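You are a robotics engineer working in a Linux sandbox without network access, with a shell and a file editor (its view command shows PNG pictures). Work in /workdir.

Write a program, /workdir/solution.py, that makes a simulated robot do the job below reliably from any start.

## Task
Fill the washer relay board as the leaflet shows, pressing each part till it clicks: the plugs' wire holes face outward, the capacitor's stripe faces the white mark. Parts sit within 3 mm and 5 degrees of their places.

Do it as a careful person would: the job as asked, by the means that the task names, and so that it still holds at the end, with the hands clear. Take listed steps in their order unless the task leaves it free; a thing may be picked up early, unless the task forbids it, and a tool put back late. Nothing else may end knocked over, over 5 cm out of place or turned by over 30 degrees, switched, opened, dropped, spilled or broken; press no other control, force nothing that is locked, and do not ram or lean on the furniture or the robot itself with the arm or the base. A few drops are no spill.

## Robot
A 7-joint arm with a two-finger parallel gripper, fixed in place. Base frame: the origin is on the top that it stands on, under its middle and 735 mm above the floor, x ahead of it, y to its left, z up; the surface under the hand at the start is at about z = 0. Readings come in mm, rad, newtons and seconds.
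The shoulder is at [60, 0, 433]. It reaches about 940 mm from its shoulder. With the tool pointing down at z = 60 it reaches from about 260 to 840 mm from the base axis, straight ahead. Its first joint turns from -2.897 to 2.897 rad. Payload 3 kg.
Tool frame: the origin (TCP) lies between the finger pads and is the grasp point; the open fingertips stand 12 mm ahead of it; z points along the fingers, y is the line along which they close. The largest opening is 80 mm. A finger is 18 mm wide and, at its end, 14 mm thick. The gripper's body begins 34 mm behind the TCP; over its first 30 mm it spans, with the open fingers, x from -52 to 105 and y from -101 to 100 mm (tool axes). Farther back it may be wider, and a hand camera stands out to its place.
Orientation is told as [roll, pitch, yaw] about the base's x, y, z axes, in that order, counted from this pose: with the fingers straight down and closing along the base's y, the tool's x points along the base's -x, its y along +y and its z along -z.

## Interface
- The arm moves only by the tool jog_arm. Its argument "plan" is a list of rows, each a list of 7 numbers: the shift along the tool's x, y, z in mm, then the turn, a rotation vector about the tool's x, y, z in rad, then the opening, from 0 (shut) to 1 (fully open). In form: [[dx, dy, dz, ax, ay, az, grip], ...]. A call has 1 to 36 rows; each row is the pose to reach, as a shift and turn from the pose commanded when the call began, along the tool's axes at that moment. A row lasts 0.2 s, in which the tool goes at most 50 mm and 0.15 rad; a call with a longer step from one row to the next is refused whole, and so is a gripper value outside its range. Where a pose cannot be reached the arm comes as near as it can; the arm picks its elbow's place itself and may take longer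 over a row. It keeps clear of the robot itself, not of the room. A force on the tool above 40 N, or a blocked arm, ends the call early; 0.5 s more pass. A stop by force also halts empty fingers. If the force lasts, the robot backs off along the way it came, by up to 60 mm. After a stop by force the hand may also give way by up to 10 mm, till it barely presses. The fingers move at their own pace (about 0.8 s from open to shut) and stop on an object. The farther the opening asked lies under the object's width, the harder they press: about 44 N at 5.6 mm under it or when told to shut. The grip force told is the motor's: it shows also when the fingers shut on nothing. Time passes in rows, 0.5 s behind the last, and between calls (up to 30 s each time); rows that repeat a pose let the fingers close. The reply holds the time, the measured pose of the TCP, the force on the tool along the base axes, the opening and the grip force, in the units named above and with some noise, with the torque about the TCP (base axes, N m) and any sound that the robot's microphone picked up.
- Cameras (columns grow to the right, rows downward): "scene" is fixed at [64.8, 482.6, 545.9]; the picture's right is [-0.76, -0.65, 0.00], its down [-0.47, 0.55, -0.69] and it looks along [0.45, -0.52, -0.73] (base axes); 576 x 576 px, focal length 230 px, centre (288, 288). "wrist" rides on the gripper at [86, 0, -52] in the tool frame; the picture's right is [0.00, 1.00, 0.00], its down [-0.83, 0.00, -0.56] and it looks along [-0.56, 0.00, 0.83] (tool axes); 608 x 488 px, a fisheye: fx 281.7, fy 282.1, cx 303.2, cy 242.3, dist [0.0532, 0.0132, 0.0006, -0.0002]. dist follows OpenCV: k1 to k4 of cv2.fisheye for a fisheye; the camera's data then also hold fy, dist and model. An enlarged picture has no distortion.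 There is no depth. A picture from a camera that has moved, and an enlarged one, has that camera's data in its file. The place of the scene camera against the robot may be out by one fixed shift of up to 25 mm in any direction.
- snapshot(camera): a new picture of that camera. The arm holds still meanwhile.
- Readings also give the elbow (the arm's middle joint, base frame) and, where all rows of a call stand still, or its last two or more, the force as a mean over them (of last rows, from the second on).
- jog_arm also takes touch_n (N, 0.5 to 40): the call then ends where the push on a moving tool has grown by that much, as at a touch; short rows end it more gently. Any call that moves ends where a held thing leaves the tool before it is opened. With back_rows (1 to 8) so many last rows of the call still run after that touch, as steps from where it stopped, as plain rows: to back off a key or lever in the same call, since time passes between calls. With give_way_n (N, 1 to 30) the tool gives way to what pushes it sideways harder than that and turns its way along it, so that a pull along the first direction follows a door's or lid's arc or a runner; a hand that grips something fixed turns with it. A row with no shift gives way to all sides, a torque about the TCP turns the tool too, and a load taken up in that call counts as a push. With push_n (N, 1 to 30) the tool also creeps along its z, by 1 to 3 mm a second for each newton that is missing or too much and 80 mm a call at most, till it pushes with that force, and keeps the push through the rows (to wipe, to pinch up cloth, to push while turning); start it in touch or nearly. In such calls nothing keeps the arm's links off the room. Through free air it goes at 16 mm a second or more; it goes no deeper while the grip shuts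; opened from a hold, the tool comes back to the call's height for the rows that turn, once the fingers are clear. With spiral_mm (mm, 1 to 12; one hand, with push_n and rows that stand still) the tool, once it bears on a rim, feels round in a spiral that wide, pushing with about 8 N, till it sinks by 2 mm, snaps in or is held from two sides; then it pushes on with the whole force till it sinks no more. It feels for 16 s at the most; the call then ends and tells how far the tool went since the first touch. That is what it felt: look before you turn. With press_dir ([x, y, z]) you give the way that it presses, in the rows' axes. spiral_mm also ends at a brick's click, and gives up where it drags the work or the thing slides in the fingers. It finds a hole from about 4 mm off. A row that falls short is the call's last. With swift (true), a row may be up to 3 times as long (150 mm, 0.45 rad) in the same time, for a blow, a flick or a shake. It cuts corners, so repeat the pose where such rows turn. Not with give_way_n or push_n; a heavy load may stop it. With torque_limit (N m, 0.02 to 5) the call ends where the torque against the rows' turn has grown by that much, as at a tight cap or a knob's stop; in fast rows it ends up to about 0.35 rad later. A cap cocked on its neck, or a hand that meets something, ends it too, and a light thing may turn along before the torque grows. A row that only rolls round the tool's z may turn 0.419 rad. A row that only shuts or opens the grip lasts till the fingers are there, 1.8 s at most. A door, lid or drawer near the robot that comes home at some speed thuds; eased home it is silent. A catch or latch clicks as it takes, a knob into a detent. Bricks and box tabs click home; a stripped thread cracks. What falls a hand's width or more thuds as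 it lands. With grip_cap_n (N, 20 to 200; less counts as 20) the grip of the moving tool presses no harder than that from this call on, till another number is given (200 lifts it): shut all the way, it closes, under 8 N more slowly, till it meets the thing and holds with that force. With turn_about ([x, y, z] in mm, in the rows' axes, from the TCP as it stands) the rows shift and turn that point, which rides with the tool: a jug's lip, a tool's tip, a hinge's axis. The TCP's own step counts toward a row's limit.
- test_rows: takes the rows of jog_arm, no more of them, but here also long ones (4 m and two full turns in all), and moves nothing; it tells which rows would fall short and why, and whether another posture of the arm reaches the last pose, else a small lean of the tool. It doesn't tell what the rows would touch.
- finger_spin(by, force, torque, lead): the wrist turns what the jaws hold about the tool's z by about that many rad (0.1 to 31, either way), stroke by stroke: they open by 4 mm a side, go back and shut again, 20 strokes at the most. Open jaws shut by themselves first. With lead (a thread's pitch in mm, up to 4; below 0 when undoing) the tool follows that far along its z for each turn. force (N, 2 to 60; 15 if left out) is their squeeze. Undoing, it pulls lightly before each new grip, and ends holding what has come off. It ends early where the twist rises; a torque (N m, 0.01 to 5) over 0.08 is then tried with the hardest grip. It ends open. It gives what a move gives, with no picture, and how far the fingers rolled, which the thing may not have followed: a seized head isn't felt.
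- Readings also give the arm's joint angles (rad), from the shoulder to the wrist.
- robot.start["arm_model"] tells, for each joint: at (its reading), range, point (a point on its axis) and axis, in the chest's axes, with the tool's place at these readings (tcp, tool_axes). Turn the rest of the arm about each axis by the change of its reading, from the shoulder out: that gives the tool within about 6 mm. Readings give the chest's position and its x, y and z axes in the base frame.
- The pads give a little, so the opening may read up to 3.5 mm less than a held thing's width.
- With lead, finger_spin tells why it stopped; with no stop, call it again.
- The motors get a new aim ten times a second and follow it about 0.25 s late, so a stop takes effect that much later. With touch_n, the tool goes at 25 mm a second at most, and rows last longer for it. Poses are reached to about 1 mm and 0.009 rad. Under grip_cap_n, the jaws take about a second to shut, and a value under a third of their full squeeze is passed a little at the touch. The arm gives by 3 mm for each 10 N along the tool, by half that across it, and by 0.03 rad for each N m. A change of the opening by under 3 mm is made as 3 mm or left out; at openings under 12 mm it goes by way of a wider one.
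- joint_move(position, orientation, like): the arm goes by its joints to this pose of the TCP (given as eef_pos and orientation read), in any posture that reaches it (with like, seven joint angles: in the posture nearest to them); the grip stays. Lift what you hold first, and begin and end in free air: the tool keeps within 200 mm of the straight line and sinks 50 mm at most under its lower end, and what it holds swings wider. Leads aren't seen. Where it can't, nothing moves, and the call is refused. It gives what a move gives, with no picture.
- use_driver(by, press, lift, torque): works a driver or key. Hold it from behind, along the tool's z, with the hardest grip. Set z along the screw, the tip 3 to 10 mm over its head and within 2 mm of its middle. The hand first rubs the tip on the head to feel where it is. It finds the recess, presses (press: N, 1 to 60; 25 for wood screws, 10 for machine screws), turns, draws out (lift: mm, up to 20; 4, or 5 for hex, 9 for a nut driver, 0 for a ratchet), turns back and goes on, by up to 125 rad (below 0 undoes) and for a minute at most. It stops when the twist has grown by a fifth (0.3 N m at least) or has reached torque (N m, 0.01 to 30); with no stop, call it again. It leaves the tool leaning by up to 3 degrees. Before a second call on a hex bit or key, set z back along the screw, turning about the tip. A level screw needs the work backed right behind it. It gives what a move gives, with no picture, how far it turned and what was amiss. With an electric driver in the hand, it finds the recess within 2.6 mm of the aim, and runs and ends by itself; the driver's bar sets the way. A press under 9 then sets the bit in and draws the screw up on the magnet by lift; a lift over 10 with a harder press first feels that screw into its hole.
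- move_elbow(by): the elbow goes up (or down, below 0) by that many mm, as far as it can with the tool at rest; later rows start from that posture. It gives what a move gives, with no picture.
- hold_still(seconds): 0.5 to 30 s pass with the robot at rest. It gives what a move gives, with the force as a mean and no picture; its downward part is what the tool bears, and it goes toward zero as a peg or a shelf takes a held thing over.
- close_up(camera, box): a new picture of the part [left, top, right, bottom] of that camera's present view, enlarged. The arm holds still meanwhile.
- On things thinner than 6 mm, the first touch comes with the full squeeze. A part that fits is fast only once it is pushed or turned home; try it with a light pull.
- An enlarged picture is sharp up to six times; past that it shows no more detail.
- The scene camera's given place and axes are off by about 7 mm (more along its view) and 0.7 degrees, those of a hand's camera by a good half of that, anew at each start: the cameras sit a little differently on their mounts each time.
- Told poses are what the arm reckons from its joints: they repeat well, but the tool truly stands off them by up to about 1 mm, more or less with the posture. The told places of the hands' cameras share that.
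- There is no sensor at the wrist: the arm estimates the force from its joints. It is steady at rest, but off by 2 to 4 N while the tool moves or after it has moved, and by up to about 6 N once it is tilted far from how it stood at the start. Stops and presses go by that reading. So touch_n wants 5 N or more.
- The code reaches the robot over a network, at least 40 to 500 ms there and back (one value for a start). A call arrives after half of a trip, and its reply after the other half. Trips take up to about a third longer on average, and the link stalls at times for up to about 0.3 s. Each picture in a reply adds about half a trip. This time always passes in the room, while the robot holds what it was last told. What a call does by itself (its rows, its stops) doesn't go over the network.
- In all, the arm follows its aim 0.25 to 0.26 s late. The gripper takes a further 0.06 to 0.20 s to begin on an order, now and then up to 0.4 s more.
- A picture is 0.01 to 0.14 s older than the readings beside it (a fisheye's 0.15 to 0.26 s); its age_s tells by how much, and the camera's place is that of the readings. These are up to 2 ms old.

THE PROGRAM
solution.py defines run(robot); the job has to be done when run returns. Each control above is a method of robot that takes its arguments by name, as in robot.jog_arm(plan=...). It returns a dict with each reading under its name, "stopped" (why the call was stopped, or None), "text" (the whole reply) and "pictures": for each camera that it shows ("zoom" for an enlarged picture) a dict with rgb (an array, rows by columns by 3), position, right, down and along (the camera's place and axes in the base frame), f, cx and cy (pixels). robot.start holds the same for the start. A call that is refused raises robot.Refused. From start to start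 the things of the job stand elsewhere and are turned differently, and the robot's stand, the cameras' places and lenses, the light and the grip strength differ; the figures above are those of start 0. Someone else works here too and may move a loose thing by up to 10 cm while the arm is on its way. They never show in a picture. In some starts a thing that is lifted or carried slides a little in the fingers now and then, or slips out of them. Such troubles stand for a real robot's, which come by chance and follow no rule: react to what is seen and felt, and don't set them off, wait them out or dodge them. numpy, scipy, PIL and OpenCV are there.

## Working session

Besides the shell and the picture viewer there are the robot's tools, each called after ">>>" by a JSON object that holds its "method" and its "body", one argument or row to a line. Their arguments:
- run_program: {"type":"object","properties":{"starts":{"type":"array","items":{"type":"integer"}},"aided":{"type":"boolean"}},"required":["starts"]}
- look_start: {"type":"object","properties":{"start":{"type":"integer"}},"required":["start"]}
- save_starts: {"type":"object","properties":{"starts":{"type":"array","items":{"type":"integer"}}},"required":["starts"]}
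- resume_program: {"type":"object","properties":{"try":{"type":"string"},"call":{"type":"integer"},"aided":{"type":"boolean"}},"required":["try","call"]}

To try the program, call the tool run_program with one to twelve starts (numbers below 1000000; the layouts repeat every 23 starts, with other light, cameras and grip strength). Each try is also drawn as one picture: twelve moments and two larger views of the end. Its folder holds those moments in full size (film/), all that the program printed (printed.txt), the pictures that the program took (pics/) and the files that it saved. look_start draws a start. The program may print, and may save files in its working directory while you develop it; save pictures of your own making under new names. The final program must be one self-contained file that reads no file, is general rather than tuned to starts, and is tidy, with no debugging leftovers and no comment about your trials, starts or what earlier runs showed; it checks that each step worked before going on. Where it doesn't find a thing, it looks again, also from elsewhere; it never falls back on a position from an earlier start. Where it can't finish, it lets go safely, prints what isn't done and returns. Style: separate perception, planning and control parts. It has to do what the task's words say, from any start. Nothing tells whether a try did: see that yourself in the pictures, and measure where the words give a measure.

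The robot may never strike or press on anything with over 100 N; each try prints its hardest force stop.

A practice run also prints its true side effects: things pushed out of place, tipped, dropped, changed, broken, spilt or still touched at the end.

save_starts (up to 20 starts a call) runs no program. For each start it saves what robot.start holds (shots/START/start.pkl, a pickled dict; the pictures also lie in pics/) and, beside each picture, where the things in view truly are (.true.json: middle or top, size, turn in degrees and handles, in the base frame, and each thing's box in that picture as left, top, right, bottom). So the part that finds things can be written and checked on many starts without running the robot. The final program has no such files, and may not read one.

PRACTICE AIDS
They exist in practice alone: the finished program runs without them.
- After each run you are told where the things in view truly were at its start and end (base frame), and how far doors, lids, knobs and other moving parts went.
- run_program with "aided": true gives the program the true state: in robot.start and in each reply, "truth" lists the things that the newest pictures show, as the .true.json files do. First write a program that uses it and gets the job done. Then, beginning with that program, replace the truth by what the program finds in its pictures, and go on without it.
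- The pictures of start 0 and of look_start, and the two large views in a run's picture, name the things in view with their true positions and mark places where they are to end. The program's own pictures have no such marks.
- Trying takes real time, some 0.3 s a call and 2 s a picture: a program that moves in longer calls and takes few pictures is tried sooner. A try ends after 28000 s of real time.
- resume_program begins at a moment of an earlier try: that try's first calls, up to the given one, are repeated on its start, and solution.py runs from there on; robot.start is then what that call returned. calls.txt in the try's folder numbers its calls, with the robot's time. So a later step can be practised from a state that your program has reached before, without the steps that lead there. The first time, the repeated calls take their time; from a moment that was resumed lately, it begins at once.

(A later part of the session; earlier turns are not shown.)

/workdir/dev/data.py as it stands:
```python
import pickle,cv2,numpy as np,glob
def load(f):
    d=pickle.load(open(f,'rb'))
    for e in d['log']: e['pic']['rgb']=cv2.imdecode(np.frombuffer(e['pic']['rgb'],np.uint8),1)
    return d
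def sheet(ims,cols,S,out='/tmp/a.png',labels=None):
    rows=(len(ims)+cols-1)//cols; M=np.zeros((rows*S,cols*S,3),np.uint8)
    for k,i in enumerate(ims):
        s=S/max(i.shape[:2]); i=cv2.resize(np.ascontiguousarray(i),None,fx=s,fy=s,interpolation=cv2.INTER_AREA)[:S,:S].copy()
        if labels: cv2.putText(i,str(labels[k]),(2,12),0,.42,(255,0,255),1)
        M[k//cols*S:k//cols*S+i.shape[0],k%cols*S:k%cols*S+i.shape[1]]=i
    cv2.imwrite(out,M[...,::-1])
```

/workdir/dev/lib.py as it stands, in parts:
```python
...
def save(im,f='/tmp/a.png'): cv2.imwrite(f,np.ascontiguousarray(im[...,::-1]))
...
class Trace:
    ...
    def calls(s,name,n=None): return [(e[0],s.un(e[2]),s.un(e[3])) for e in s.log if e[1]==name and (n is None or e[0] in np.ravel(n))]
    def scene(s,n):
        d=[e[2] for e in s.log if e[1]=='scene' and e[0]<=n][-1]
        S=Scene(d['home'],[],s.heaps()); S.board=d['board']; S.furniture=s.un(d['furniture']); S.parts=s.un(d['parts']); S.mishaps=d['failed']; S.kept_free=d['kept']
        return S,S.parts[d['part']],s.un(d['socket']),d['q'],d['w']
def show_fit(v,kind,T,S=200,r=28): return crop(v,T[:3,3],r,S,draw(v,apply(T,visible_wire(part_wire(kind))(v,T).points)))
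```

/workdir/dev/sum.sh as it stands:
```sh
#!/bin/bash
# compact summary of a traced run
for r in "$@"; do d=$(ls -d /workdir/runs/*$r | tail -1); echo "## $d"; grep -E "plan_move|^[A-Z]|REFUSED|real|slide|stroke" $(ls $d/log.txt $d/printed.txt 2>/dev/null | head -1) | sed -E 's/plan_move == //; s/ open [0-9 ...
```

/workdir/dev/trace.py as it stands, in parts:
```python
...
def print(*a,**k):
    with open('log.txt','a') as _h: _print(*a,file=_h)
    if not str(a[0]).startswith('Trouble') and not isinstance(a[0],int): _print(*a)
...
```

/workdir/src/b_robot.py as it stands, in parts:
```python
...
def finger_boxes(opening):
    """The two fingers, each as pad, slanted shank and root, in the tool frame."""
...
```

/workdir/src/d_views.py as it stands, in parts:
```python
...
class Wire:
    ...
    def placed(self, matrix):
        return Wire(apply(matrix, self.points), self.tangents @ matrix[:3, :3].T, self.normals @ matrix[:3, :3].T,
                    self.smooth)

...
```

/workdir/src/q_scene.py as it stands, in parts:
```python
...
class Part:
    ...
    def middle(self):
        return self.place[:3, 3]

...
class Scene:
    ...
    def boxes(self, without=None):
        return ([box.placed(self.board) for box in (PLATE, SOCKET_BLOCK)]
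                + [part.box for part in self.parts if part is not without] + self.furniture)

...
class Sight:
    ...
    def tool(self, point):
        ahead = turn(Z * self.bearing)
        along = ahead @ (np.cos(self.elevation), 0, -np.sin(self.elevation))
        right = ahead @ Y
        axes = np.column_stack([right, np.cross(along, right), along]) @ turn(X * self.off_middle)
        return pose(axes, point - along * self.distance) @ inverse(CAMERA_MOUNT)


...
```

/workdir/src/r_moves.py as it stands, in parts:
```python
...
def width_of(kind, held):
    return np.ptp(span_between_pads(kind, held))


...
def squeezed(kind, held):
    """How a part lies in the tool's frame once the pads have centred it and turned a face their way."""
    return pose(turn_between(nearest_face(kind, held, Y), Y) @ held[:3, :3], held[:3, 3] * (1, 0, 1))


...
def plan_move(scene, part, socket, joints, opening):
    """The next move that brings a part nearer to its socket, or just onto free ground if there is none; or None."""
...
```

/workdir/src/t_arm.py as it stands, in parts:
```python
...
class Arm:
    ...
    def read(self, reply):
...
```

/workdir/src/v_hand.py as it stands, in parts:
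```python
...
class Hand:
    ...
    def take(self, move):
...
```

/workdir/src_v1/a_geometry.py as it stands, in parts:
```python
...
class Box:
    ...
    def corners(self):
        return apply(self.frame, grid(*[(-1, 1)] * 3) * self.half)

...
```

View /tmp/a.png

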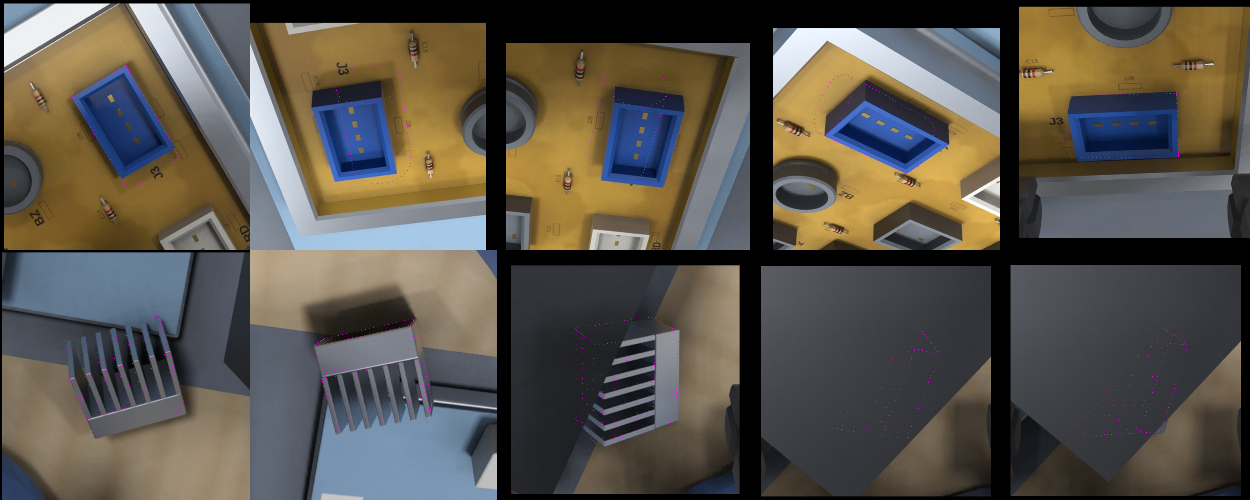

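```bash
cd /workdir && sed -n 140,270p src/d_views.py; W=120 dev/sum.sh 018_start164 | grep -v measure_board | uniq -c -f1 | tail -n +2 | head -90 | cut -c6-
```

```text
        corners = np.column_stack([outline, np.zeros(len(outline))])
        sides = unit(np.cross(np.roll(corners, -1, 0) - corners, Z))
        wires = []
        for start, end, side, before in zip(corners, np.roll(corners, -1, 0), sides, np.roll(sides, 1, 0)):
            wires += [Wire.line(start + Z * high, end + Z * high, (side, Z), step),
                      Wire.line(start + Z * low, end + Z * low, (side, -Z), step),
                      Wire.line(start + Z * low, start + Z * high, (side, before), step, side @ before > 0.9)]
        return Wire.joined(wires)

    @staticmethod
    def drawn(outline, height, step):
        """An outline that lies on a level face."""
        corners = np.column_stack([outline, np.full(len(outline), height)])
        return Wire.joined([Wire.line(a, b, (Z, Z), step) for a, b in zip(corners, np.roll(corners, -1, 0))])

    def only(self, chosen):
        return Wire(*(values[chosen] for values in vars(self).values()))

    def placed(self, matrix):
        return Wire(apply(matrix, self.points), self.tangents @ matrix[:3, :3].T, self.normals @ matrix[:3, :3].T,
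                    self.smooth)

    def facing(self, eye):
        """Which points can be seen from the eye, and which of them lie on the body's outline."""
        front = np.einsum("nki,ni->nk", self.normals, unit(eye - self.points)) > 0
        outline = front[:, 0] != front[:, 1]
        return outline | (front[:, 0] & ~self.smooth), outline


def rectangle(length, width):
    return np.array([(1, 1), (-1, 1), (-1, -1), (1, -1)]) * (length / 2, width / 2)


def circle(diameter, corners=36):
    angles = np.arange(corners) * 2 * np.pi / corners
    return np.column_stack([np.cos(angles), np.sin(angles)]) * diameter / 2


def edge_profiles(view, wire, reach, camera, layer):
    """Pixels and picture normals of a placed wire, and the contrast at steps along each normal."""
    pixels = view.pixels(wire.points, camera)
    along = unit(view.pixels(wire.points + 0.2 * wire.tangents, camera) - pixels)
    across = along[:, ::-1] * (1, -1)
    scale = view.scale(wire.points.mean(0))
    step = max(0.5, 0.12 * scale)
    offsets = np.arange(-int(reach * scale / step) - 3, int(reach * scale / step) + 4) * step
    places = pixels[:, None] + across[:, None] * offsets[:, None]
    along = along[:, None] * max(1, 0.4 * scale)
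    tones = sum(sample(view.layer(layer), places + along * shift) for shift in (-1, 0, 1)) / 3
    return pixels, across, offsets[2:-2], np.linalg.norm(tones[:, 4:] - tones[:, :-4], axis=-1)


def nearest_edges(view, wire, reach, camera, layer):
    """For each point of a placed wire, the pixel of the likeliest edge, the normal there and a weight."""
    pixels, across, offsets, contrast = edge_profiles(view, wire, reach, camera, layer)
    peaks = (contrast[:, 1:-1] >= contrast[:, :-2]) & (contrast[:, 1:-1] > contrast[:, 2:])
    merit = peaks * np.sqrt(contrast[:, 1:-1]) * np.exp(-0.7 * (offsets[1:-1] / offsets[-1]) ** 2)
    best, rows = merit.argmax(1) + 1, np.arange(len(pixels))
    before, peak, after = (contrast[rows, best + k] for k in (-1, 0, 1))
    finer = np.clip((after - before) / (2 * (2 * peak - before - after) + 1e-6), -0.5, 0.5)
    found = pixels + across * (offsets[best] + finer * (offsets[1] - offsets[0]))[:, None]
    return found, across, peaks.any(1) * np.clip((peak - 0.04) / 0.16, 0, 1)


def fit_wire(views, wire_for, arrange, values, leeway, reaches, layer="tones"):
    """Adjusts values till a wire model lies on the edges in the pictures.

    wire_for(view, place) gives the points of the model to use, and arrange(values, index) the poses of the
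    model and of the camera for a view. Values leave zero by about their leeway. Gives the values, and the
    share of the model's points that lie on an edge.
    """
    values, leeway = np.array(values, float), np.array(leeway, float)
    steps = np.diag(np.minimum(leeway, 1) * 1e-3)
    agreement = 0.0
    for reach in reaches:
        slopes, misses, weights = [], [], []
        for index, view in enumerate(views):
            place, camera = arrange(values, index)
            wire = wire_for(view, place)
            if len(wire.points) < 8:
                continue
            found, across, weight = nearest_edges(view, wire.placed(place), reach, camera, layer)
            across = across / view.scale(apply(place, wire.points.mean(0)))

            def miss(trial):
                model, eye = arrange(trial, index)
                return ((found - view.pixels(apply(model, wire.points), eye)) * across).sum(1)

            misses.append(miss(values))
            slopes.append(np.column_stack([(misses[-1] - miss(values + step)) / step.sum() for step in steps]))
            weights.append(weight)
        if not misses:
            break
        slope, left, weight = np.concatenate(slopes), np.concatenate(misses), np.concatenate(weights)
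        change = np.zeros(len(values))
        for spread in (0.6, 0.4, 0.3):
            trust = weight / (1 + ((left - slope @ change) / (spread * reach)) ** 2) ** 2
            change = np.linalg.solve(slope.T @ (slope * trust[:, None]) + np.diag(leeway ** -2),
                                     slope.T @ (trust * left) - values / leeway ** 2)
        values += change
        agreement = np.mean(np.minimum(2 * weight, 1) * np.exp(-((left - slope @ change) / 0.45) ** 2))
    return values, agreement


def visible_wire(wire, screens=(), outline=False):
    """A chooser of those points of a wire, or of its outline, that a view shows."""
    def choose(view, place):
        placed = wire.placed(place)
        return wire.only(placed.facing(view.eye)[outline] & view.shows(placed.points, screens))
    return choose


def shifted_pixels(view, points, shifts):
    """The pixels of points under each of many small shifts."""
    pixels = view.pixels(points)
    slopes = (view.pixels(points + np.eye(3)[:, None]) - pixels).reshape(3, -1)
    return (pixels.ravel() + shifts @ slopes).reshape(len(shifts), -1, 2).astype(np.float32)


def edge_merits(view, wire, shifts, blur, layer):
    """How well a placed wire lies within a blur of the picture's edges under each shift, from 0 to 1."""
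    wire = wire.only(slice(None, None, max(1, len(wire.points) // 200)))
    across = unit(view.pixels(wire.points + 0.2 * wire.tangents) - view.pixels(wire.points))[:, ::-1] * (1, -1)
    side = (across * max(1.0, blur * view.scale(wire.points.mean(0)))).astype(np.float32)
    places = shifted_pixels(view, wire.points, shifts)
    step = sample(view.layer(layer), places + side) - sample(view.layer(layer), places - side)
    return (np.minimum(np.einsum("snc,snc->sn", step, step) / 0.36, 1) ** 0.25).mean(1)
 1 231 plan_slide [(70, -80, 50, '0')] grief 9.4 [21s]
 1 231 - cube relay SET 0>0 to (274 347 23) 
 1 259 plan_slide [(70, -80, 50, '0')] grief 9.4 [31s]
 1 299 plan_slide [] grief 7.3 [15s]
 1 299 C1 capacitor SET 46>-31 to (397 267 21) 
 1 326 plan_slide [] grief 9.6 [15s]
 1 326 C1 capacitor FIT 0>0 to (279 155 42) 
 1 346 plan_slide [] grief 7.2 [15s]
 1 346 T1 transformer SET 0>0 to (167 495 23) 
 1 371 plan_slide [] grief 9.6 [32s]
 1 371 T1 transformer SET 46>-31 to (169 493 18) 
 1 401 plan_slide [] grief 11.9 [14s]
 1 401 T1 transformer FIT -12>-12 to (240 184 44) 
 1 Trouble: the arm didn't get there (the held thing left the tool; the commanded pose is now the measured one).
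 1 417 plan_slide [] grief 14.1 [16s]
 1 429 T1 transformer FIT 12>12 to (240 185 44) 
 1 450 plan_slide [] grief 7.1 [17s]
 1 450 K4 heater relay SET 0>0 to (361 -203 23) 
 1 474 plan_slide [] grief 9.4 [11s]
 1 474 K4 heater relay SET -30>47 to (367 -196 16) 
 1 502 plan_slide [] grief 11.8 [9s]
 1 502 K4 heater relay FIT 0>0 to (351 98 42) 
 1 521 plan_slide [] grief 7.1 [7s]
 1 521 HS heat sink SET -14>-14 to (167 495 16) 
 1 549 plan_slide [] grief 9.4 [7s]
 1 549 HS heat sink SET -30>47 to (160 499 17) 
 1 576 plan_slide [] grief 11.8 [8s]
 1 576 HS heat sink FIT 0>0 to (313 129 46) 
 1 596 plan_slide [] grief 7.1 [7s]
 1 596 K1 cube relay NONE [63s]
 1 596 K1 cube relay SET 0>0 to (317 348 14) [34s]
 1 622 plan_slide [] grief 9.4 [9s]
 1 622 K1 cube relay NONE [64s]
 1 622 K1 cube relay SET 0>0 to (317 348 14) [39s]
 1 648 plan_slide [] grief 11.8 [9s]
 1 648 K1 cube relay NONE [73s]
 1 648 K1 cube relay SET 0>0 to (317 348 14) [23s]
 1 674 plan_slide [] grief 14.1 [7s]
 1 674 K1 cube relay NONE [60s]
 1 674 K1 cube relay SET 0>0 to (317 348 14) [19s]
 1 700 plan_slide [(0, 80, 20, '0'), (-335, 0, 50, '0')] grief 16.5 [9s]
 1 710 plan_slide [(-335, 0, 50, '0')] grief 21.1 [6s]
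 1 723 plan_slide [(315, 80, 70, '-14'), (0, -80, 70, '-14')] grief 13.5 [4s]
 1 723 - buzzer SET -30>47 to (182 429 16) 
 1 749 plan_slide [(315, 80, 70, '-14'), (0, -80, 70, '-14')] grief 13.5 [4s]
 1 763 plan_slide [(0, -80, 70, '-14')] grief 17.6 [6s]
 1 773 plan_slide [] grief 0.6 
 1 773 K1 cube relay FIT 0>0 to (275 139 42) 
 1 792 K2 cube relay SET -30>47 to (309 349 18) 
 1 819 K2 cube relay FIT 0>0 to (306 106 42) 
 1 846 K3 cube relay SET -30>47 to (347 -178 18) 
 1 875 K3 cube relay FIT 0>0 to (336 73 42) 
 1 894 F1 fuse carrier SET -30>47 to (331 -187 16) 
 1 923 F1 fuse carrier FIT 22>22 to (243 115 44) 
 1 944 BZ buzzer FIT 0>0 to (369 38 42) 
 1 965 J3 blue plug SET -30>47 to (332 -185 18) 
 1 Trouble: the arm didn't get there (the held thing left the tool; the commanded pose is now the measured one).
 1 1001 J3 blue plug NONE 
 1 1001 - blue plug NONE 
 1 Trouble: there is no way to take the blue plug.
 1 1005 J3 blue plug NONE 
 1 1005 - blue plug NONE 
 1 Trouble: there is no way to take the blue plug.
 1 1008 J3 blue plug NONE 
 1 1008 - blue plug NONE 
 1 Trouble: there is no way to take the blue plug.
 1 1011 J3 blue plug NONE 
 1 1011 - blue plug NONE 
 1 Trouble: there is no way to take the blue plug.
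 1 1018 J3 blue plug NONE 
 1 1018 - blue plug NONE 
 1 Trouble: there is no way to take the blue plug.
 1 1022 plan_slide [(-315, -80, 10, '-26')] grief 0.7 [3s]
 1 1036 plan_slide [] grief 0.0 
 1 1036 J3 blue plug NONE 
 1 1036 - blue plug NONE 
 1 Trouble: there is no way to take the blue plug.
 1 1040 J3 blue plug NONE 
 1 1040 - blue plug NONE 
 1 Trouble: there is no way to take the blue plug.
 1 1043 J3 blue plug NONE 
 1 1043 - blue plug NONE 
 1 Trouble: there is no way to take the blue plug.
 1 1046 J3 blue plug NONE 
 1 1046 - blue plug NONE 
 1 Trouble: there is no way to take the blue plug.
 1 1049 J3 blue plug NONE 
 1 1049 - blue plug NONE 
 1 Trouble: there is no way to take the blue plug.
 1 1052 J3 blue plug NONE 
```

```bash
cd /workdir && W=120 dev/sum.sh 018_start162 | grep -v measure_board | sed -E 's/ \[[0-9]+s\]//' | uniq -c -f1 | tail -n +2 | head -100 | cut -c6-
```

```text
 1 182 plan_slide [(-315, -80, 20, '-14'), (-280, -80, 150, '-26')] grief 9.5
 1 182 - buzzer SET 0>0 to (113 551 15) 
 1 201 - cube relay SET 28>28 to (325 382 31)
 1 Trouble: the cube relay isn't as it was.
 1 228 plan_slide [(-315, -80, 20, '-14'), (-280, -80, 150, '-26')] grief 9.5
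 1 228 - cube relay NONE
 1 252 plan_slide [(-280, -80, 160, '-26')] grief 8.8
 1 252 - cube relay NONE 
 1 295 plan_slide [(70, -80, 20, '0')] grief 1.6
 1 306 plan_slide [] grief 0.1
 1 306 C1 capacitor SET 0>0 to (283 -170 14) 
 1 Trouble: the capacitor isn't as it was.
 1 326 C1 capacitor SET 0>0 to (283 -170 14) 
 1 Trouble: the fingers met something on their way to the capacitor.
 1 348 C1 capacitor SET 0>0 to (283 -170 14) 
 1 Trouble: the fingers met something on their way to the capacitor.
 1 371 C1 capacitor SET 14>14 to (283 -170 16) 
 1 Trouble: the fingers didn't close on the capacitor as they should.
 1 395 C1 capacitor SET -14>-14 to (283 -170 16) 
 1 Trouble: the fingers didn't close on the capacitor as they should.
 1 421 C1 capacitor SET 14>14 to (283 -170 16) 
 1 Trouble: the fingers didn't close on the capacitor as they should.
 1 443 plan_slide [] grief 0.5
 1 443 C1 capacitor SET -14>-14 to (283 -170 16) 
 1 Trouble: the fingers didn't close on the capacitor as they should.
 1 476 C1 capacitor SET 0>0 to (283 -170 14) 
 1 Trouble: the fingers didn't close on the capacitor as they should.
 1 508 C1 capacitor SET 0>0 to (283 -170 14) 
 1 Trouble: the fingers didn't close on the capacitor as they should.
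 1 549 C1 capacitor SET -27>-27 to (283 -170 24)
 1 Trouble: the capacitor isn't as it was.
 1 567 C1 capacitor SET 40>40 to (283 -170 24)
 1 593 C1 capacitor SET -30>47 to (281 -177 19) 
 1 621 C1 capacitor FIT 0>0 to (300 211 42) 
 1 641 T1 transformer FIT 0>0 to (271 249 42) 
 1 661 K4 heater relay SET -30>47 to (336 -213 16)
 1 694 K4 heater relay FIT 0>0 to (353 134 42) 
 1 713 HS heat sink SET 0>0 to (92 402 23) 
 1 747 HS heat sink SET -30>47 to (85 397 26) 
 1 777 HS heat sink FIT 0>0 to (325 174 42) 
 1 1214 K1 cube relay FIT 0>0 to (241 226 42) 
 1 1235 K2 cube relay FIT 0>0 to (267 189 42) 
 1 1255 K3 cube relay SET -30>47 to (319 -174 18) 
 1 1286 K3 cube relay FIT 0>0 to (292 152 42) 
 1 1305 F1 fuse carrier SET 0>0 to (326 -170 14) 
 1 1332 F1 fuse carrier SET -30>47 to (335 -174 16) 
 1 1364 F1 fuse carrier FIT -12>-12 to (206 206 44) 
 1 1384 BZ buzzer NONE
 1 1384 plan_slide [(0, -80, 40, '-14')] grief 9.5
 1 1415 plan_slide [] grief 0.0
 1 1415 BZ buzzer NONE
 1 1415 - buzzer NONE 
 1 Trouble: there is no way to take the buzzer.
 1 1420 BZ buzzer NONE
 1 1420 - buzzer NONE 
 1 Trouble: there is no way to take the buzzer.
 1 1423 BZ buzzer NONE
 1 1423 - buzzer NONE 
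 1 Trouble: there is no way to take the buzzer.
 1 1426 BZ buzzer NONE
 1 1426 - buzzer NONE 
 1 Trouble: there is no way to take the buzzer.
 1 1429 BZ buzzer NONE
 1 1429 - buzzer NONE 
 1 Trouble: there is no way to take the buzzer.
 1 1432 plan_slide [] grief 0.0
 1 1432 BZ buzzer NONE
 1 1432 - buzzer NONE 
 1 Trouble: there is no way to take the buzzer.
 1 1435 BZ buzzer NONE
 1 1435 - buzzer NONE 
 1 Trouble: there is no way to take the buzzer.
 1 1438 BZ buzzer NONE
 1 1438 - buzzer NONE 
 1 Trouble: there is no way to take the buzzer.
 1 1441 BZ buzzer NONE
 1 1441 - buzzer NONE 
 1 Trouble: there is no way to take the buzzer.
 1 1444 BZ buzzer NONE
 1 1444 - buzzer NONE 
 1 Trouble: there is no way to take the buzzer.
 1 1447 BZ buzzer NONE
 1 1447 - buzzer NONE 
 1 Trouble: there is no way to take the buzzer.
 1 1450 BZ buzzer NONE
 1 1450 - buzzer NONE 
 1 Trouble: there is no way to take the buzzer.
 1 1453 plan_slide [] grief 0.0
 1 1453 BZ buzzer NONE
 1 1453 - buzzer NONE 
 1 Trouble: there is no way to take the buzzer.
 1 1456 BZ buzzer NONE
 1 1456 - buzzer NONE 
 1 Trouble: there is no way to take the buzzer.
 1 1459 BZ buzzer NONE
 1 1459 - buzzer NONE 
 1 Trouble: there is no way to take the buzzer.
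 1 1462 BZ buzzer NONE
 1 1462 - buzzer NONE 
 1 Trouble: there is no way to take the buzzer.
```

```bash
cd /workdir && W=120 dev/sum.sh 018_start161 | sed -E 's/ \[[0-9]+s\]//' | uniq -c -f1 | tail -n +2 | head -50 | cut -c6-
```

```text
 1 200 plan_slide [(335, 0, 20, '0'), (-315, -80, 100, '38')] grief 9.1
 1 200 - white plug NONE
 1 200 - cube relay SET 0>0 to (318 304 15) 
 1 Trouble: the fingers met something on their way to the cube relay.
 1 213 measure_board stroke-> (-0,0,0.0)
 1 226 plan_slide [(70, -80, 30, '0')] grief 9.1
 1 226 - buzzer SET 14>14 to (233 346 21) 
 1 254 plan_slide [(70, -80, 30, '0')] grief 9.1
 1 267 measure_board stroke-> (-1,23,3.4)
 1 317 plan_slide [] grief 8.0
 1 317 C1 capacitor SET 0>0 to (382 283 14) 
 1 Trouble: the capacitor isn't as it was.
 1 330 measure_board stroke-> (-1,24,3.5)
 1 339 plan_slide [] grief 10.6
 1 365 C1 capacitor NONE
 1 365 - capacitor NONE 
 1 Trouble: there is no way to take the capacitor.
 1 371 measure_board stroke-> (-1,23,3.5)
 1 379 plan_slide [] grief 12.8
 1 379 C1 capacitor NONE
 1 379 - capacitor NONE
 1 Trouble: there is no way to take the capacitor.
 1 385 measure_board stroke-> (-1,23,3.5)
 1 393 plan_slide [] grief 15.3
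 1 393 C1 capacitor NONE
 1 393 - capacitor NONE
 1 Trouble: there is no way to take the capacitor.
 1 399 measure_board stroke-> (-1,24,3.5)
 1 407 plan_slide [] grief 17.8
 1 407 C1 capacitor NONE
 1 407 - capacitor NONE 
 1 Trouble: there is no way to take the capacitor.
 1 413 measure_board stroke-> (-1,24,3.5)
 1 421 plan_slide [] grief 20.3
 1 421 C1 capacitor NONE
 1 421 - capacitor NONE
 1 Trouble: there is no way to take the capacitor.
 1 427 measure_board stroke-> (-1,24,3.5)
 1 435 plan_slide [] grief 23.0
 1 435 C1 capacitor NONE
 1 435 - capacitor NONE
 1 Trouble: there is no way to take the capacitor.
 1 441 measure_board stroke-> (-1,23,3.5)
 1 449 plan_slide [] grief 25.6
 1 449 C1 capacitor NONE
 1 449 - capacitor NONE 
 1 Trouble: there is no way to take the capacitor.
 1 455 measure_board stroke-> (-1,23,3.5)
 1 463 plan_slide [] grief 28.1
 1 463 C1 capacitor NONE
```

```bash
cd /workdir && grep -E "capacitor|jog_arm" runs/018_start162/log.txt | awk '$1<600' | head -48 | cut -c1-200
```

```text
103 read_part capacitor v[103] 0.78 (312.9 40.7 18.5) tilt 90 yaw 102.3 | true can capac d(-0.1 0.7 0.5) tilt 90 yaw 131.0 [5s]
107 read_part capacitor v[103, 107] 0.82 SURE (312.9 40.2 17.4) tilt 88 yaw 102.2 | true can capac d(-0.1 0.2 -0.6) tilt 90 yaw 131.0 [8s]
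198     jog_arm {'touch_n': 6} [112.6, 551.0, 14.4] F [1.2, 1.2, 2.3] w 14.5 row 6: the force on the tool changed by as much as was asked  
207     jog_arm {'touch_n': 20} [-50.6, 335.5, 71.8] F [2.8, -0.7, -0.3] w 45.5   
234     jog_arm {'touch_n': 37.0} [-72.0, 284.4, 18.4] F [-6.2, -10.3, 3.9] w 0.0   
236     jog_arm {'touch_n': 20} [-78.8, 287.9, 74.3] F [1.4, 0.1, -0.1] w 0.0   
256     jog_arm {'touch_n': 37.0} [38.3, 352.7, 19.9] F [-9.5, -10.1, 10.4] w 0.0   
301     jog_arm {'touch_n': 37.0} [247.8, 54.7, 15.2] F [-10.7, -8.9, 1.7] w 0.0   
303     jog_arm {'touch_n': 20} [241.9, 51.2, 71.0] F [2.4, -0.2, -0.3] w 0.0   
306 plan_move == C1 capacitor SET tilt 0>0 open 49 to (283 -170 14) 
311 relocate capacitor 0.50 d(-0.4 -5.0 0.0) 1.1 
312     jog_arm {'touch_n': 20} [368.8, 78.9, 72.6] F [2.1, 0.2, -0.6] w 48.2   
320 read_part capacitor v[320] 0.77 (369.2 71.6 17.4) tilt 90 yaw 92.1 | true can capac d(0.2 -0.4 -0.6) tilt 90 yaw -88.0 
326 read_part capacitor v[320, 326] 0.75 SURE (369.4 71.5 17.5) tilt 90 yaw 92.1 | true can capac d(0.4 -0.5 -0.5) tilt 90 yaw -88.0 
326 plan_move == C1 capacitor SET tilt 0>0 open 47 to (283 -170 14) 
330 relocate capacitor 0.81 d(-0.5 0.3 -0.0) 0.2 
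332     jog_arm {'touch_n': 9.0} [369.0, 71.5, 29.4] F [1.7, 0.4, 2.2] w 48.2 row 6: the force on the tool changed by as much as was asked  
334     jog_arm {'touch_n': 20} [368.8, 72.4, 72.1] F [1.9, 1.5, -0.4] w 48.2   
342 read_part capacitor v[342] 0.76 (369.4 71.7 17.2) tilt 90 yaw 92.1 | true can capac d(0.4 -0.3 -0.8) tilt 90 yaw -88.0 
348 read_part capacitor v[342, 348] 0.78 SURE (369.7 71.7 17.8) tilt 90 yaw 92.1 | true can capac d(0.7 -0.3 -0.2) tilt 90 yaw -88.0 
348 plan_move == C1 capacitor SET tilt 0>0 open 47 to (283 -170 14) 
355 relocate capacitor 0.86 d(-0.2 -0.1 0.0) 0.4 
357     jog_arm {'touch_n': 9.0} [369.2, 71.4, 29.3] F [0.8, 0.8, 2.8] w 45.5 row 6: the force on the tool changed by as much as was asked  
359     jog_arm {'touch_n': 20} [369.3, 71.9, 72.6] F [2.6, 0.7, -0.6] w 45.5   
365 read_part capacitor v[365] 0.77 (369.6 71.7 17.8) tilt 90 yaw 92.2 | true can capac d(0.6 -0.3 -0.2) tilt 90 yaw -88.0 
371 read_part capacitor v[365, 371] 0.78 SURE (369.6 71.8 17.6) tilt 90 yaw 92.0 | true can capac d(0.6 -0.2 -0.4) tilt 90 yaw -88.0 
371 plan_move == C1 capacitor SET tilt 14>14 open 49 to (283 -170 16) 
375 relocate capacitor 0.79 d(-0.5 0.2 0.0) 0.2 
381     jog_arm {'touch_n': 20} [368.7, 72.2, 74.6] F [2.4, 1.2, -0.5] w 48.8   
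389 read_part capacitor v[389] 0.76 (369.0 74.8 18.5) tilt 90 yaw 92.6 | true can capac d(0.0 -0.2 0.5) tilt 90 yaw -88.0 
395 read_part capacitor v[389, 395] 0.79 SURE (368.9 74.9 18.1) tilt 90 yaw 92.6 | true can capac d(-0.1 -0.1 0.1) tilt 90 yaw -88.0 
395 plan_move == C1 capacitor SET tilt -14>-14 open 49 to (283 -170 16) 
399 relocate capacitor 0.60 d(-0.8 0.5 -0.0) 0.0 
405     jog_arm {'touch_n': 20} [367.5, 75.5, 74.5] F [1.2, -1.2, 1.4] w 48.8   
413 read_part capacitor v[413] 0.80 (367.6 76.3 15.5) tilt 90 yaw 93.2 | true can capac d(-0.4 -0.7 -2.5) tilt 90 yaw -87.0 
417 orient capacitor 0.16 9.00 
417 read_part capacitor v[413, 417] 0.89 (367.9 76.2 18.5) tilt 84 yaw 93.5 | true can capac d(-0.1 -0.8 0.5) tilt 90 yaw -87.0 
421 read_part capacitor v[413, 417, 421] 0.85 SURE (367.8 76.4 17.7) tilt 90 yaw 92.7 | true can capac d(-0.2 -0.6 -0.3) tilt 90 yaw -87.0 
421 plan_move == C1 capacitor SET tilt 14>14 open 48 to (283 -170 16) 
425 relocate capacitor 0.85 d(0.6 -0.2 0.0) 0.6 
431     jog_arm {'touch_n': 20} [368.4, 76.5, 74.4] F [0.8, 0.0, -0.4] w 48.8   
437 read_part capacitor v[437] 0.79 (368.6 74.6 18.5) tilt 90 yaw 93.1 | true can capac d(0.6 -0.4 0.5) tilt 90 yaw -87.0 
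443 read_part capacitor v[437, 443] 0.79 SURE (368.4 74.6 18.1) tilt 90 yaw 93.1 | true can capac d(0.4 -0.4 0.1) tilt 90 yaw -87.0 
443 plan_move == C1 capacitor SET tilt -14>-14 open 48 to (283 -170 16) 
448 relocate capacitor 0.80 d(0.4 -0.2 -0.0) 0.5 
454     jog_arm {'touch_n': 20} [369.1, 74.6, 75.1] F [2.0, 1.2, 0.1] w 48.5   
462 read_part capacitor v[462] 0.85 (367.9 76.3 18.5) tilt 90 yaw 93.1 | true can capac d(-0.1 -0.7 0.5) tilt 90 yaw -87.0 
466 orient capacitor 0.22 9.00 
```

```bash
cd /workdir && awk '($1>=182 && $1<=306) || ($1>=795 && $1<=1214)' runs/018_start162/log.txt | grep -vE "fit_board|orient|face_stripe|^Trouble" | grep -E "cube|buzzer|scan|NO WAY|jog" | head -70 | cut -c1-180
```

```text
182 plan_move == - buzzer SET tilt 0>0 open 30 to (113 551 15) 
189 relocate buzzer 0.73 d(-0.4 -0.0 -0.0) 0.0 
196 locate_held buzzer 0.69 d(-0.2 0.0 -0.1)(-0.0 1.1 -0.0) | true round buz d(-0.3 0.2 0.1) tilt 1 yaw 123.0 
198     jog_arm {'touch_n': 6} [112.6, 551.0, 14.4] F [1.2, 1.2, 2.3] w 14.5 row 6: the force on the tool changed by as much as was asked  
201 plan_move == - cube relay SET tilt 28>28 open 45 to (325 382 31) [5s]
206 relocate cube relay 0.46 d(0.8 -1.9 -0.0) 1.8 
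207     jog_arm {'touch_n': 20} [-50.6, 335.5, 71.8] F [2.8, -0.7, -0.3] w 45.5   
207 go_look NO WAY to (209 116 27) from (1.244 0.581 0.548 2.578 1.403 0.199 0.215) w 45.5 hand 4 arm 80
218 read_part cube relay v[218] 0.68 (-68.6 325.6 7.3) tilt 83 yaw 46.3 | true heat sink d(6.4 -4.4 -4.7) tilt 113 yaw -156.0 
222 read_part cube relay v[218, 222] 0.74 (-76.5 320.0 1.4) tilt 74 yaw 45.0 | true heat sink d(-1.5 -10.0 -10.6) tilt 113 yaw -156.0 [23s]
222 go_look NO WAY to (-77 320 1) from (0.922 0.562 0.574 2.714 -0.845 0.089 -1.201) w 45.5 hand 29 arm 67
225 read_part buzzer 0.00 
228 read_part buzzer 0.01 [5s]
228 read_part buzzer 0.02 
228 plan_move == - cube relay NONE [4s]
234     jog_arm {'touch_n': 37.0} [-72.0, 284.4, 18.4] F [-6.2, -10.3, 3.9] w 0.0   
236     jog_arm {'touch_n': 20} [-78.8, 287.9, 74.3] F [1.4, 0.1, -0.1] w 0.0   
236 go_look NO WAY to (213 120 27) from (0.946 0.707 0.747 2.615 -1.157 0.550 -2.171) w 0.0 hand 5 arm 28
242 go_look NO WAY to (-77 320 1) from (1.314 0.209 -1.070 2.820 -2.489 -0.229 0.246) w 0.0 hand 26 arm 27
252 plan_move == - cube relay NONE 
256     jog_arm {'touch_n': 37.0} [38.3, 352.7, 19.9] F [-9.5, -10.1, 10.4] w 0.0   
291 read_part cube relay v[291] 0.55 (-77.4 327.0 10.9) tilt 154 yaw 130.0 | true heat sink d(-3.4 -7.0 2.9) tilt 90 yaw -140.0 
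295 read_part cube relay v[291, 295] 0.58 (-75.5 328.7 7.1) tilt 85 yaw 40.8 | true heat sink d(-1.5 -5.3 -0.9) tilt 90 yaw -140.0 [5s]
295 go_look NO WAY to (-76 329 7) from (0.522 0.846 0.716 2.581 -2.281 0.113 0.559) w 0.0 hand 9 arm 84
301     jog_arm {'touch_n': 37.0} [247.8, 54.7, 15.2] F [-10.7, -8.9, 1.7] w 0.0   
303     jog_arm {'touch_n': 20} [241.9, 51.2, 71.0] F [2.4, -0.2, -0.3] w 0.0   
306 go_look NO WAY to (-76 329 7) from (0.475 0.126 -0.093 2.754 -2.119 -0.072 -1.239) w 0.0 hand 37 arm 58
306 go_look NO WAY to (-76 329 7) from (0.475 0.126 -0.093 2.754 -2.119 -0.072 -1.239) w 0.0 hand 37 arm 58
795     jog_arm {'touch_n': 29.0} [325.7, 174.7, 42.3] F [1.3, 0.1, 2.7] w 15.8 ow 12: the force on the tool changed by as much as was asked snap 
817 scan cube r:0.84(176 375) cube r:0.71(-225 174) buzzer:0.70(-222 182) white :0.65(90 323) white :0.56(115 288) cube r:0.58(32 420) white :0.59(19 406) white :0.55(23 406) cube 
839 read_part white plug v[835, 839] 0.47 (85.4 344.3 19.7) tilt 165 yaw -53.3 | true cube rela d(-90.6 -30.7 -0.3) tilt 0 yaw 125.0 [14s]
859 read_part white plug v[859] 0.50 (88.8 332.7 11.5) tilt 77 yaw 9.5 | true cube rela d(-87.2 -42.3 -8.5) tilt 0 yaw 125.0 
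863 read_part white plug v[859, 863] 0.51 (90.4 325.3 5.7) tilt 39 yaw 124.5 | true cube rela d(-85.6 -49.7 -14.3) tilt 0 yaw 125.0 [9s]
866 read_part white plug v[866] 0.76 (85.8 334.3 11.6) tilt 34 yaw 127.4 | true cube rela d(-90.2 -40.7 -8.4) tilt 0 yaw 125.0 
879 read_part cube relay v[879] 0.80 (176.3 373.7 20.5) tilt 0 yaw -54.4 | true cube rela d(0.3 -1.3 0.5) tilt 0 yaw 125.0 
883 read_part cube relay v[879, 883] 0.83 SURE (176.0 374.0 20.3) tilt 0 yaw -54.6 | true cube rela d(-0.0 -1.0 0.3) tilt 0 yaw 125.0 
889 read_part buzzer 0.30 
892 read_part buzzer 0.32 [4s]
892 read_part buzzer 0.18 
899 read_part white plug v[899] 0.69 (87.0 329.3 17.9) tilt 10 yaw 124.9 | true cube rela d(-89.0 -45.7 -2.1) tilt 0 yaw 125.0 
905 read_part white plug v[899, 905] 0.44 (92.8 322.6 12.6) tilt 170 yaw -55.5 | true cube rela d(-83.2 -52.4 -7.4) tilt 0 yaw 125.0 [10s]
905 read_part white plug v[905] 0.55 (90.2 333.5 13.0) tilt 65 yaw -99.6 | true cube rela d(-85.8 -41.5 -7.0) tilt 0 yaw 125.0 
909 read_part white plug v[905, 909] 0.46 (84.9 329.1 2.9) tilt 40 yaw 124.8 | true cube rela d(-91.1 -45.9 -17.1) tilt 0 yaw 125.0 [8s]
909 read_part white plug v[909] 0.45 (82.2 326.4 18.9) tilt 0 yaw 124.9 | true cube rela d(-93.8 -48.6 -1.1) tilt 0 yaw 125.0 
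915 read_part white plug v[905, 909, 915] 0.45 (88.6 328.3 3.2) tilt 13 yaw 34.6 | true cube rela d(-87.4 -46.7 -16.8) tilt 0 yaw 125.0 [7s]
915 read_part white plug v[915] 0.69 (86.8 341.6 18.0) tilt 72 yaw -90.5 | true cube rela d(-89.2 -33.4 -2.0) tilt 0 yaw 125.0 
921 read_part white plug v[915, 921] 0.51 (91.5 331.9 18.2) tilt 90 yaw 22.9 | true cube rela d(-84.5 -43.1 -1.8) tilt 0 yaw 125.0 [5s]
924 read_part white plug v[915, 921, 924] 0.44 SURE (93.3 321.8 5.5) tilt 38 yaw 124.4 | true cube rela d(-82.7 -53.2 -14.5) tilt 0 yaw 125.0 [6s]
930 read_part buzzer v[930] 0.59 (30.6 413.4 16.6) tilt 100 yaw 30.6 | true white ter d(17.6 4.4 9.6) tilt 90 yaw -114.0 
936 read_part buzzer v[930, 936] 0.41 (29.5 417.2 6.6) tilt 106 yaw 50.0 | true white ter d(16.5 8.2 -0.4) tilt 90 yaw -114.0 [5s]
936 read_part buzzer 0.26 
939 read_part buzzer 0.38 [6s]
939 read_part buzzer v[939] 0.42 (26.3 417.6 7.6) tilt 90 yaw 51.1 | true white ter d(13.3 8.6 0.6) tilt 90 yaw -114.0 
945 read_part buzzer v[945] 0.60 (29.1 415.5 8.6) tilt 93 yaw 32.6 | true white ter d(16.1 6.5 1.6) tilt 90 yaw -114.0 
951 read_part buzzer 0.39 [4s]
951 read_part buzzer 0.21 
976 read_part buzzer v[976] 0.59 (29.8 416.2 9.8) tilt 89 yaw 34.7 | true white ter d(16.8 7.2 2.8) tilt 90 yaw -114.0 
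979 read_part buzzer v[976, 979] 0.49 (31.6 417.5 14.5) tilt 91 yaw 34.5 | true white ter d(18.6 8.5 7.5) tilt 90 yaw -114.0 [4s]
985 read_part buzzer v[976, 979, 985] 0.43 (31.0 413.1 13.6) tilt 49 yaw 56.4 | true white ter d(18.0 4.1 6.6) tilt 90 yaw -114.0 [5s]
985 read_part buzzer 0.29 
988 read_part buzzer 0.32 [5s]
988 read_part buzzer 0.36 
994 read_part white plug v[994] 0.62 (112.4 298.2 18.1) tilt 12 yaw 123.4 | true cube rela d(-63.6 -76.8 -1.9) tilt 0 yaw 125.0 
1000 read_part white plug v[994, 1000] 0.46 (107.3 300.6 6.4) tilt 91 yaw -143.0 | true cube rela d(-68.7 -74.4 -13.6) tilt 0 yaw 125.0 [6s]
1006 read_part white plug v[994, 1000, 1006] 0.40 SURE (110.9 291.7 3.1) tilt 41 yaw 125.0 | true cube rela d(-65.1 -83.3 -16.9) tilt 0 yaw 125.0 [7s]
1006 read_part white plug v[1006] 0.49 (108.3 289.8 12.3) tilt 39 yaw 123.3 | true cube rela d(-67.7 -85.2 -7.7) tilt 0 yaw 125.0 
1010 read_part white plug v[1006, 1010] 0.45 (107.1 298.7 3.6) tilt 41 yaw 125.2 | true cube rela d(-68.9 -76.3 -16.4) tilt 0 yaw 125.0 [7s]
1010 read_part white plug v[1010] 0.43 (112.4 298.3 10.6) tilt 91 yaw 33.6 | true cube rela d(-63.6 -76.7 -9.4) tilt 0 yaw 125.0 
1016 read_part buzzer v[1016] 0.45 (102.1 303.9 16.8) tilt 90 yaw 121.8 | true cube rela d(-73.9 -71.1 -3.2) tilt 0 yaw 125.0 
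1022 read_part buzzer 0.36 [4s]
```

```bash
cd /workdir && awk '$1<=182' runs/018_start162/log.txt | grep -E "scan|read_part|NO WAY" | grep -vE "transformer v|heater relay v|fuse carrier v|red plug v" | cut -c1-330 | head -40; cat > /tmp/v3.py <<'E'
exec(open('/workdir/dev/lib.py').read())
T=Trace('018_start162'); row=[]
for n,a,r in T.calls('read_part',[326,222,924,979]):
    if len(a[1])>1:
        for v in a[1][-2:]: row.append(show_fit(v,a[0],r[0],250,44))
for n,a,r in T.calls('relocate',[330,375]): row.append(show_fit(a[1],a[0],a[2],250,40))
print(len(row)); save(np.vstack([np.hstack(row[:5]),np.hstack(row[5:10])]))
E
python3 /tmp/v3.py
```

```text
11 go_look NO WAY to (212 121 27) from (1.127 -0.159 0.007 2.231 0.363 1.466 0.672) w 79.9 hand 37 arm 26
42 scan heat s:0.79(-75 329) cube r:0.73(-84 328) buzzer:0.57(-78 338) white :0.56(-84 334) cube r:0.76(117 251) buzzer:0.64(121 249) white :0.60(118 251) cube r:0.58(106 344) buzzer:0.67(110 346) white :0.69(72 297) cube r:0.56(-24 370) white :0.89(-29 375) cube r:0.55(-2 206) buzzer:0.56(-7 210) cube r:0.62(-54 336) buzzer:0.5
56 scan heat s:0.79(-75 329) cube r:0.73(-84 328) buzzer:0.57(-78 338) white :0.56(-84 334) cube r:0.76(117 251) buzzer:0.64(121 249) white :0.60(118 251) cube r:0.58(106 344) buzzer:0.67(110 346) white :0.69(72 297) cube r:0.56(-24 370) white :0.89(-29 375) cube r:0.55(-2 206) buzzer:0.56(-7 210) cube r:0.62(-54 336) buzzer:0.5
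66 read_part cube relay v[66] 0.86 (369.8 -75.6 16.6) tilt 90 yaw 129.1 | true cube rela d(0.8 -0.6 -0.4) tilt 90 yaw 39.0 
72 read_part cube relay v[66, 72] 0.91 (369.9 -75.9 16.1) tilt 90 yaw -140.8 | true cube rela d(0.9 -0.9 -0.9) tilt 90 yaw 39.0 [4s]
76 read_part cube relay v[66, 72, 76] 0.91 SURE (369.8 -76.0 16.2) tilt 90 yaw 39.1 | true cube rela d(0.8 -1.0 -0.8) tilt 90 yaw 39.0 
93 read_part blue plug v[93] 0.92 (311.6 -55.2 15.5) tilt 90 yaw -75.9 | true blue term d(0.6 -0.2 -0.5) tilt 90 yaw -76.0 
99 read_part blue plug v[93, 99] 0.90 SURE (311.6 -55.4 15.5) tilt 90 yaw -75.8 | true blue term d(0.6 -0.4 -0.5) tilt 90 yaw -76.0 
103 read_part capacitor v[103] 0.78 (312.9 40.7 18.5) tilt 90 yaw 102.3 | true can capac d(-0.1 0.7 0.5) tilt 90 yaw 131.0 [5s]
107 read_part capacitor v[103, 107] 0.82 SURE (312.9 40.2 17.4) tilt 88 yaw 102.2 | true can capac d(-0.1 0.2 -0.6) tilt 90 yaw 131.0 [8s]
114 read_part cube relay v[114] 0.78 (116.6 250.4 20.5) tilt 0 yaw -45.8 | true cube rela d(-0.4 -0.6 0.5) tilt 0 yaw 135.0 
120 read_part cube relay v[114, 120] 0.81 SURE (116.6 250.5 20.2) tilt 0 yaw -45.0 | true cube rela d(-0.4 -0.5 0.2) tilt 0 yaw 135.0 [4s]
124 read_part buzzer v[124] 0.82 (110.1 345.1 8.9) tilt 0 yaw -4.0 | true round buz d(0.1 -0.9 0.9) tilt 0 yaw 123.0 
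130 read_part buzzer v[124, 130] 0.78 SURE (109.9 345.3 7.4) tilt 0 yaw 0.8 | true round buz d(-0.1 -0.7 -0.6) tilt 0 yaw 123.0 [5s]
134 read_part white plug v[134] 0.89 (-29.3 374.9 7.4) tilt 90 yaw -131.6 | true white ter d(-0.3 -0.1 0.4) tilt 90 yaw -132.0 [4s]
138 read_part white plug v[134, 138] 0.83 (-29.0 374.9 6.4) tilt 90 yaw -131.9 | true white ter d(-0.0 -0.1 -0.6) tilt 90 yaw -132.0 [13s]
142 read_part white plug v[134, 138, 142] 0.47 SURE (-29.5 375.0 6.3) tilt 90 yaw -41.7 | true white ter d(-0.5 0.0 -0.7) tilt 90 yaw -132.0 [12s]
148 read_part cube relay v[148] 0.62 (-56.1 335.8 11.4) tilt 81 yaw 171.7 | true heat sink d(18.9 5.8 -0.6) tilt 113 yaw -156.0 
152 read_part cube relay v[148, 152] 0.53 (-60.9 335.3 12.9) tilt 29 yaw -23.4 | true heat sink d(14.1 5.3 0.9) tilt 113 yaw -156.0 [15s]
156 read_part cube relay v[148, 152, 156] 0.63 SURE (-65.0 334.8 8.4) tilt 131 yaw -44.4 | true heat sink d(10.0 4.8 -3.6) tilt 113 yaw -156.0 [19s]
160 read_part heat sink v[160] 0.64 (-74.0 331.3 12.3) tilt 11 yaw 22.5 | true heat sink d(1.0 1.3 0.3) tilt 113 yaw -156.0 [4s]
166 read_part heat sink v[160, 166] 0.52 (-75.3 329.5 11.8) tilt 114 yaw -156.2 | true heat sink d(-0.3 -0.5 -0.2) tilt 113 yaw -156.0 [42s]
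169 read_part heat sink v[160, 166, 169] 0.62 SURE (-75.3 329.8 12.0) tilt 113 yaw -156.6 | true heat sink d(-0.3 -0.2 0.0) tilt 113 yaw -156.0 [21s]
174 scan transf:0.96(44 329) transf:0.95(44 329)
10
```

View /tmp/a.png

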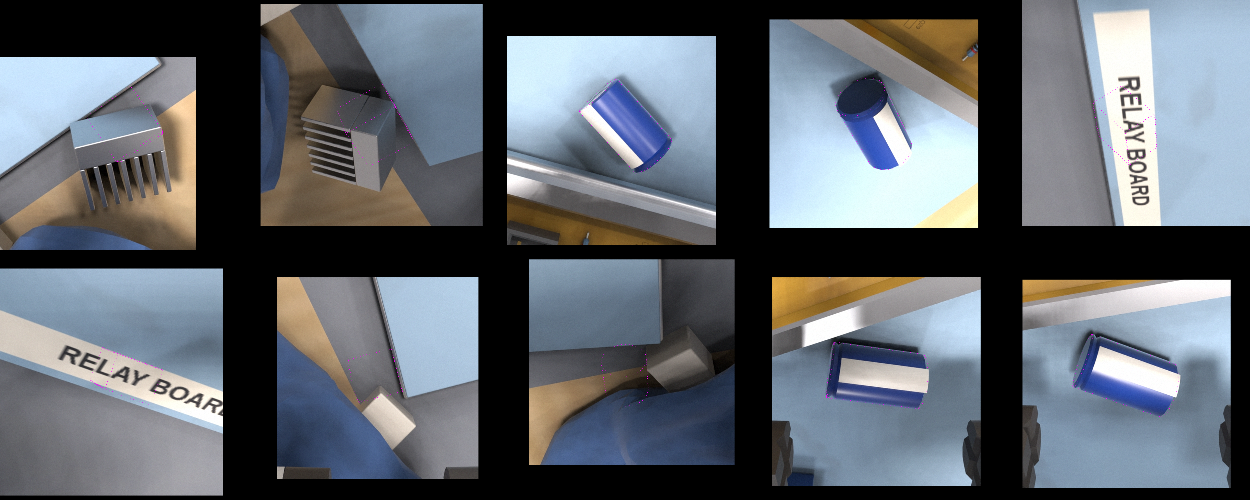

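```bash
cd /workdir && cat > /tmp/v4.py <<'E'
exec(open('/workdir/dev/m1.py').read().split("if __name__=='__main__' and len")[0])
T=Trace('018_start162'); ims=[]
for n in (326,371,395):
    S,part,sock,q,w=T.scene(n); m=plan_move(S,part,sock,q,w); tool=m.take.tool
    print(n,m.take.opening,tool[:3,3],'closing vs axis',np.degrees(np.arccos(abs(tool[:3,1]@part.place[:3,2]))), width_of(part.kind,m.held), width_of(part.kind,squeezed(part.kind,m.held)))
    im=np.full((400,400,3),255,np.uint8); c=part.middle
    def poly(b,col): cv2.polylines(im,[cv2.convexHull(np.int32((b.corners()-c)[:,:2]*(3,-3)+200))],True,col,1)
    for b in S.boxes(): poly(b,(0,0,0))
    for b in finger_boxes(m.take.opening): poly(b.placed(tool),(255,0,0))
    ims.append(im)
save(np.hstack(ims))
print([(p.kind.name,p.middle.round(),p.sure) for p in S.parts])
E
python3 /tmp/v4.py; cat runs/018_start162/pics/*.true.json 2>/dev/null | head -c 300; ls runs/018_start162/pics | head -3
```

```text
326 46.64817640614686 [369.432  71.531  22.704] closing vs axis 9.900790629441655 32.64817640614686 30.0
371 48.55441190889134 [369.59   71.756  24.635] closing vs axis 21.957821358820425 34.55441190889134 30.0
395 48.503048335983635 [368.907  74.869  25.132] closing vs axis 21.435469976258396 34.503048335983635 30.000000000000007
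[('heater relay', array([ 438., -124.,   15.]), True), ('fuse carrier', array([507., -68.,  14.]), True), ('red plug', array([440., -74.,  15.]), np.True_), ('blue plug', array([351., -15.,  16.]), np.True_), ('capacitor', array([369.,  75.,  18.]), True), ('cube relay', array([404., -46.,  16.]), True), ('heat sink', array([-74., 333.,   8.]), True), ('cube relay', array([214., 321.,  20.]), True), ('cube relay', array([-76., 329.,   7.]), False), ('transformer', array([157., 412.,  23.]), True)]
000_scene.json
000_scene.png
000_wrist.json
```

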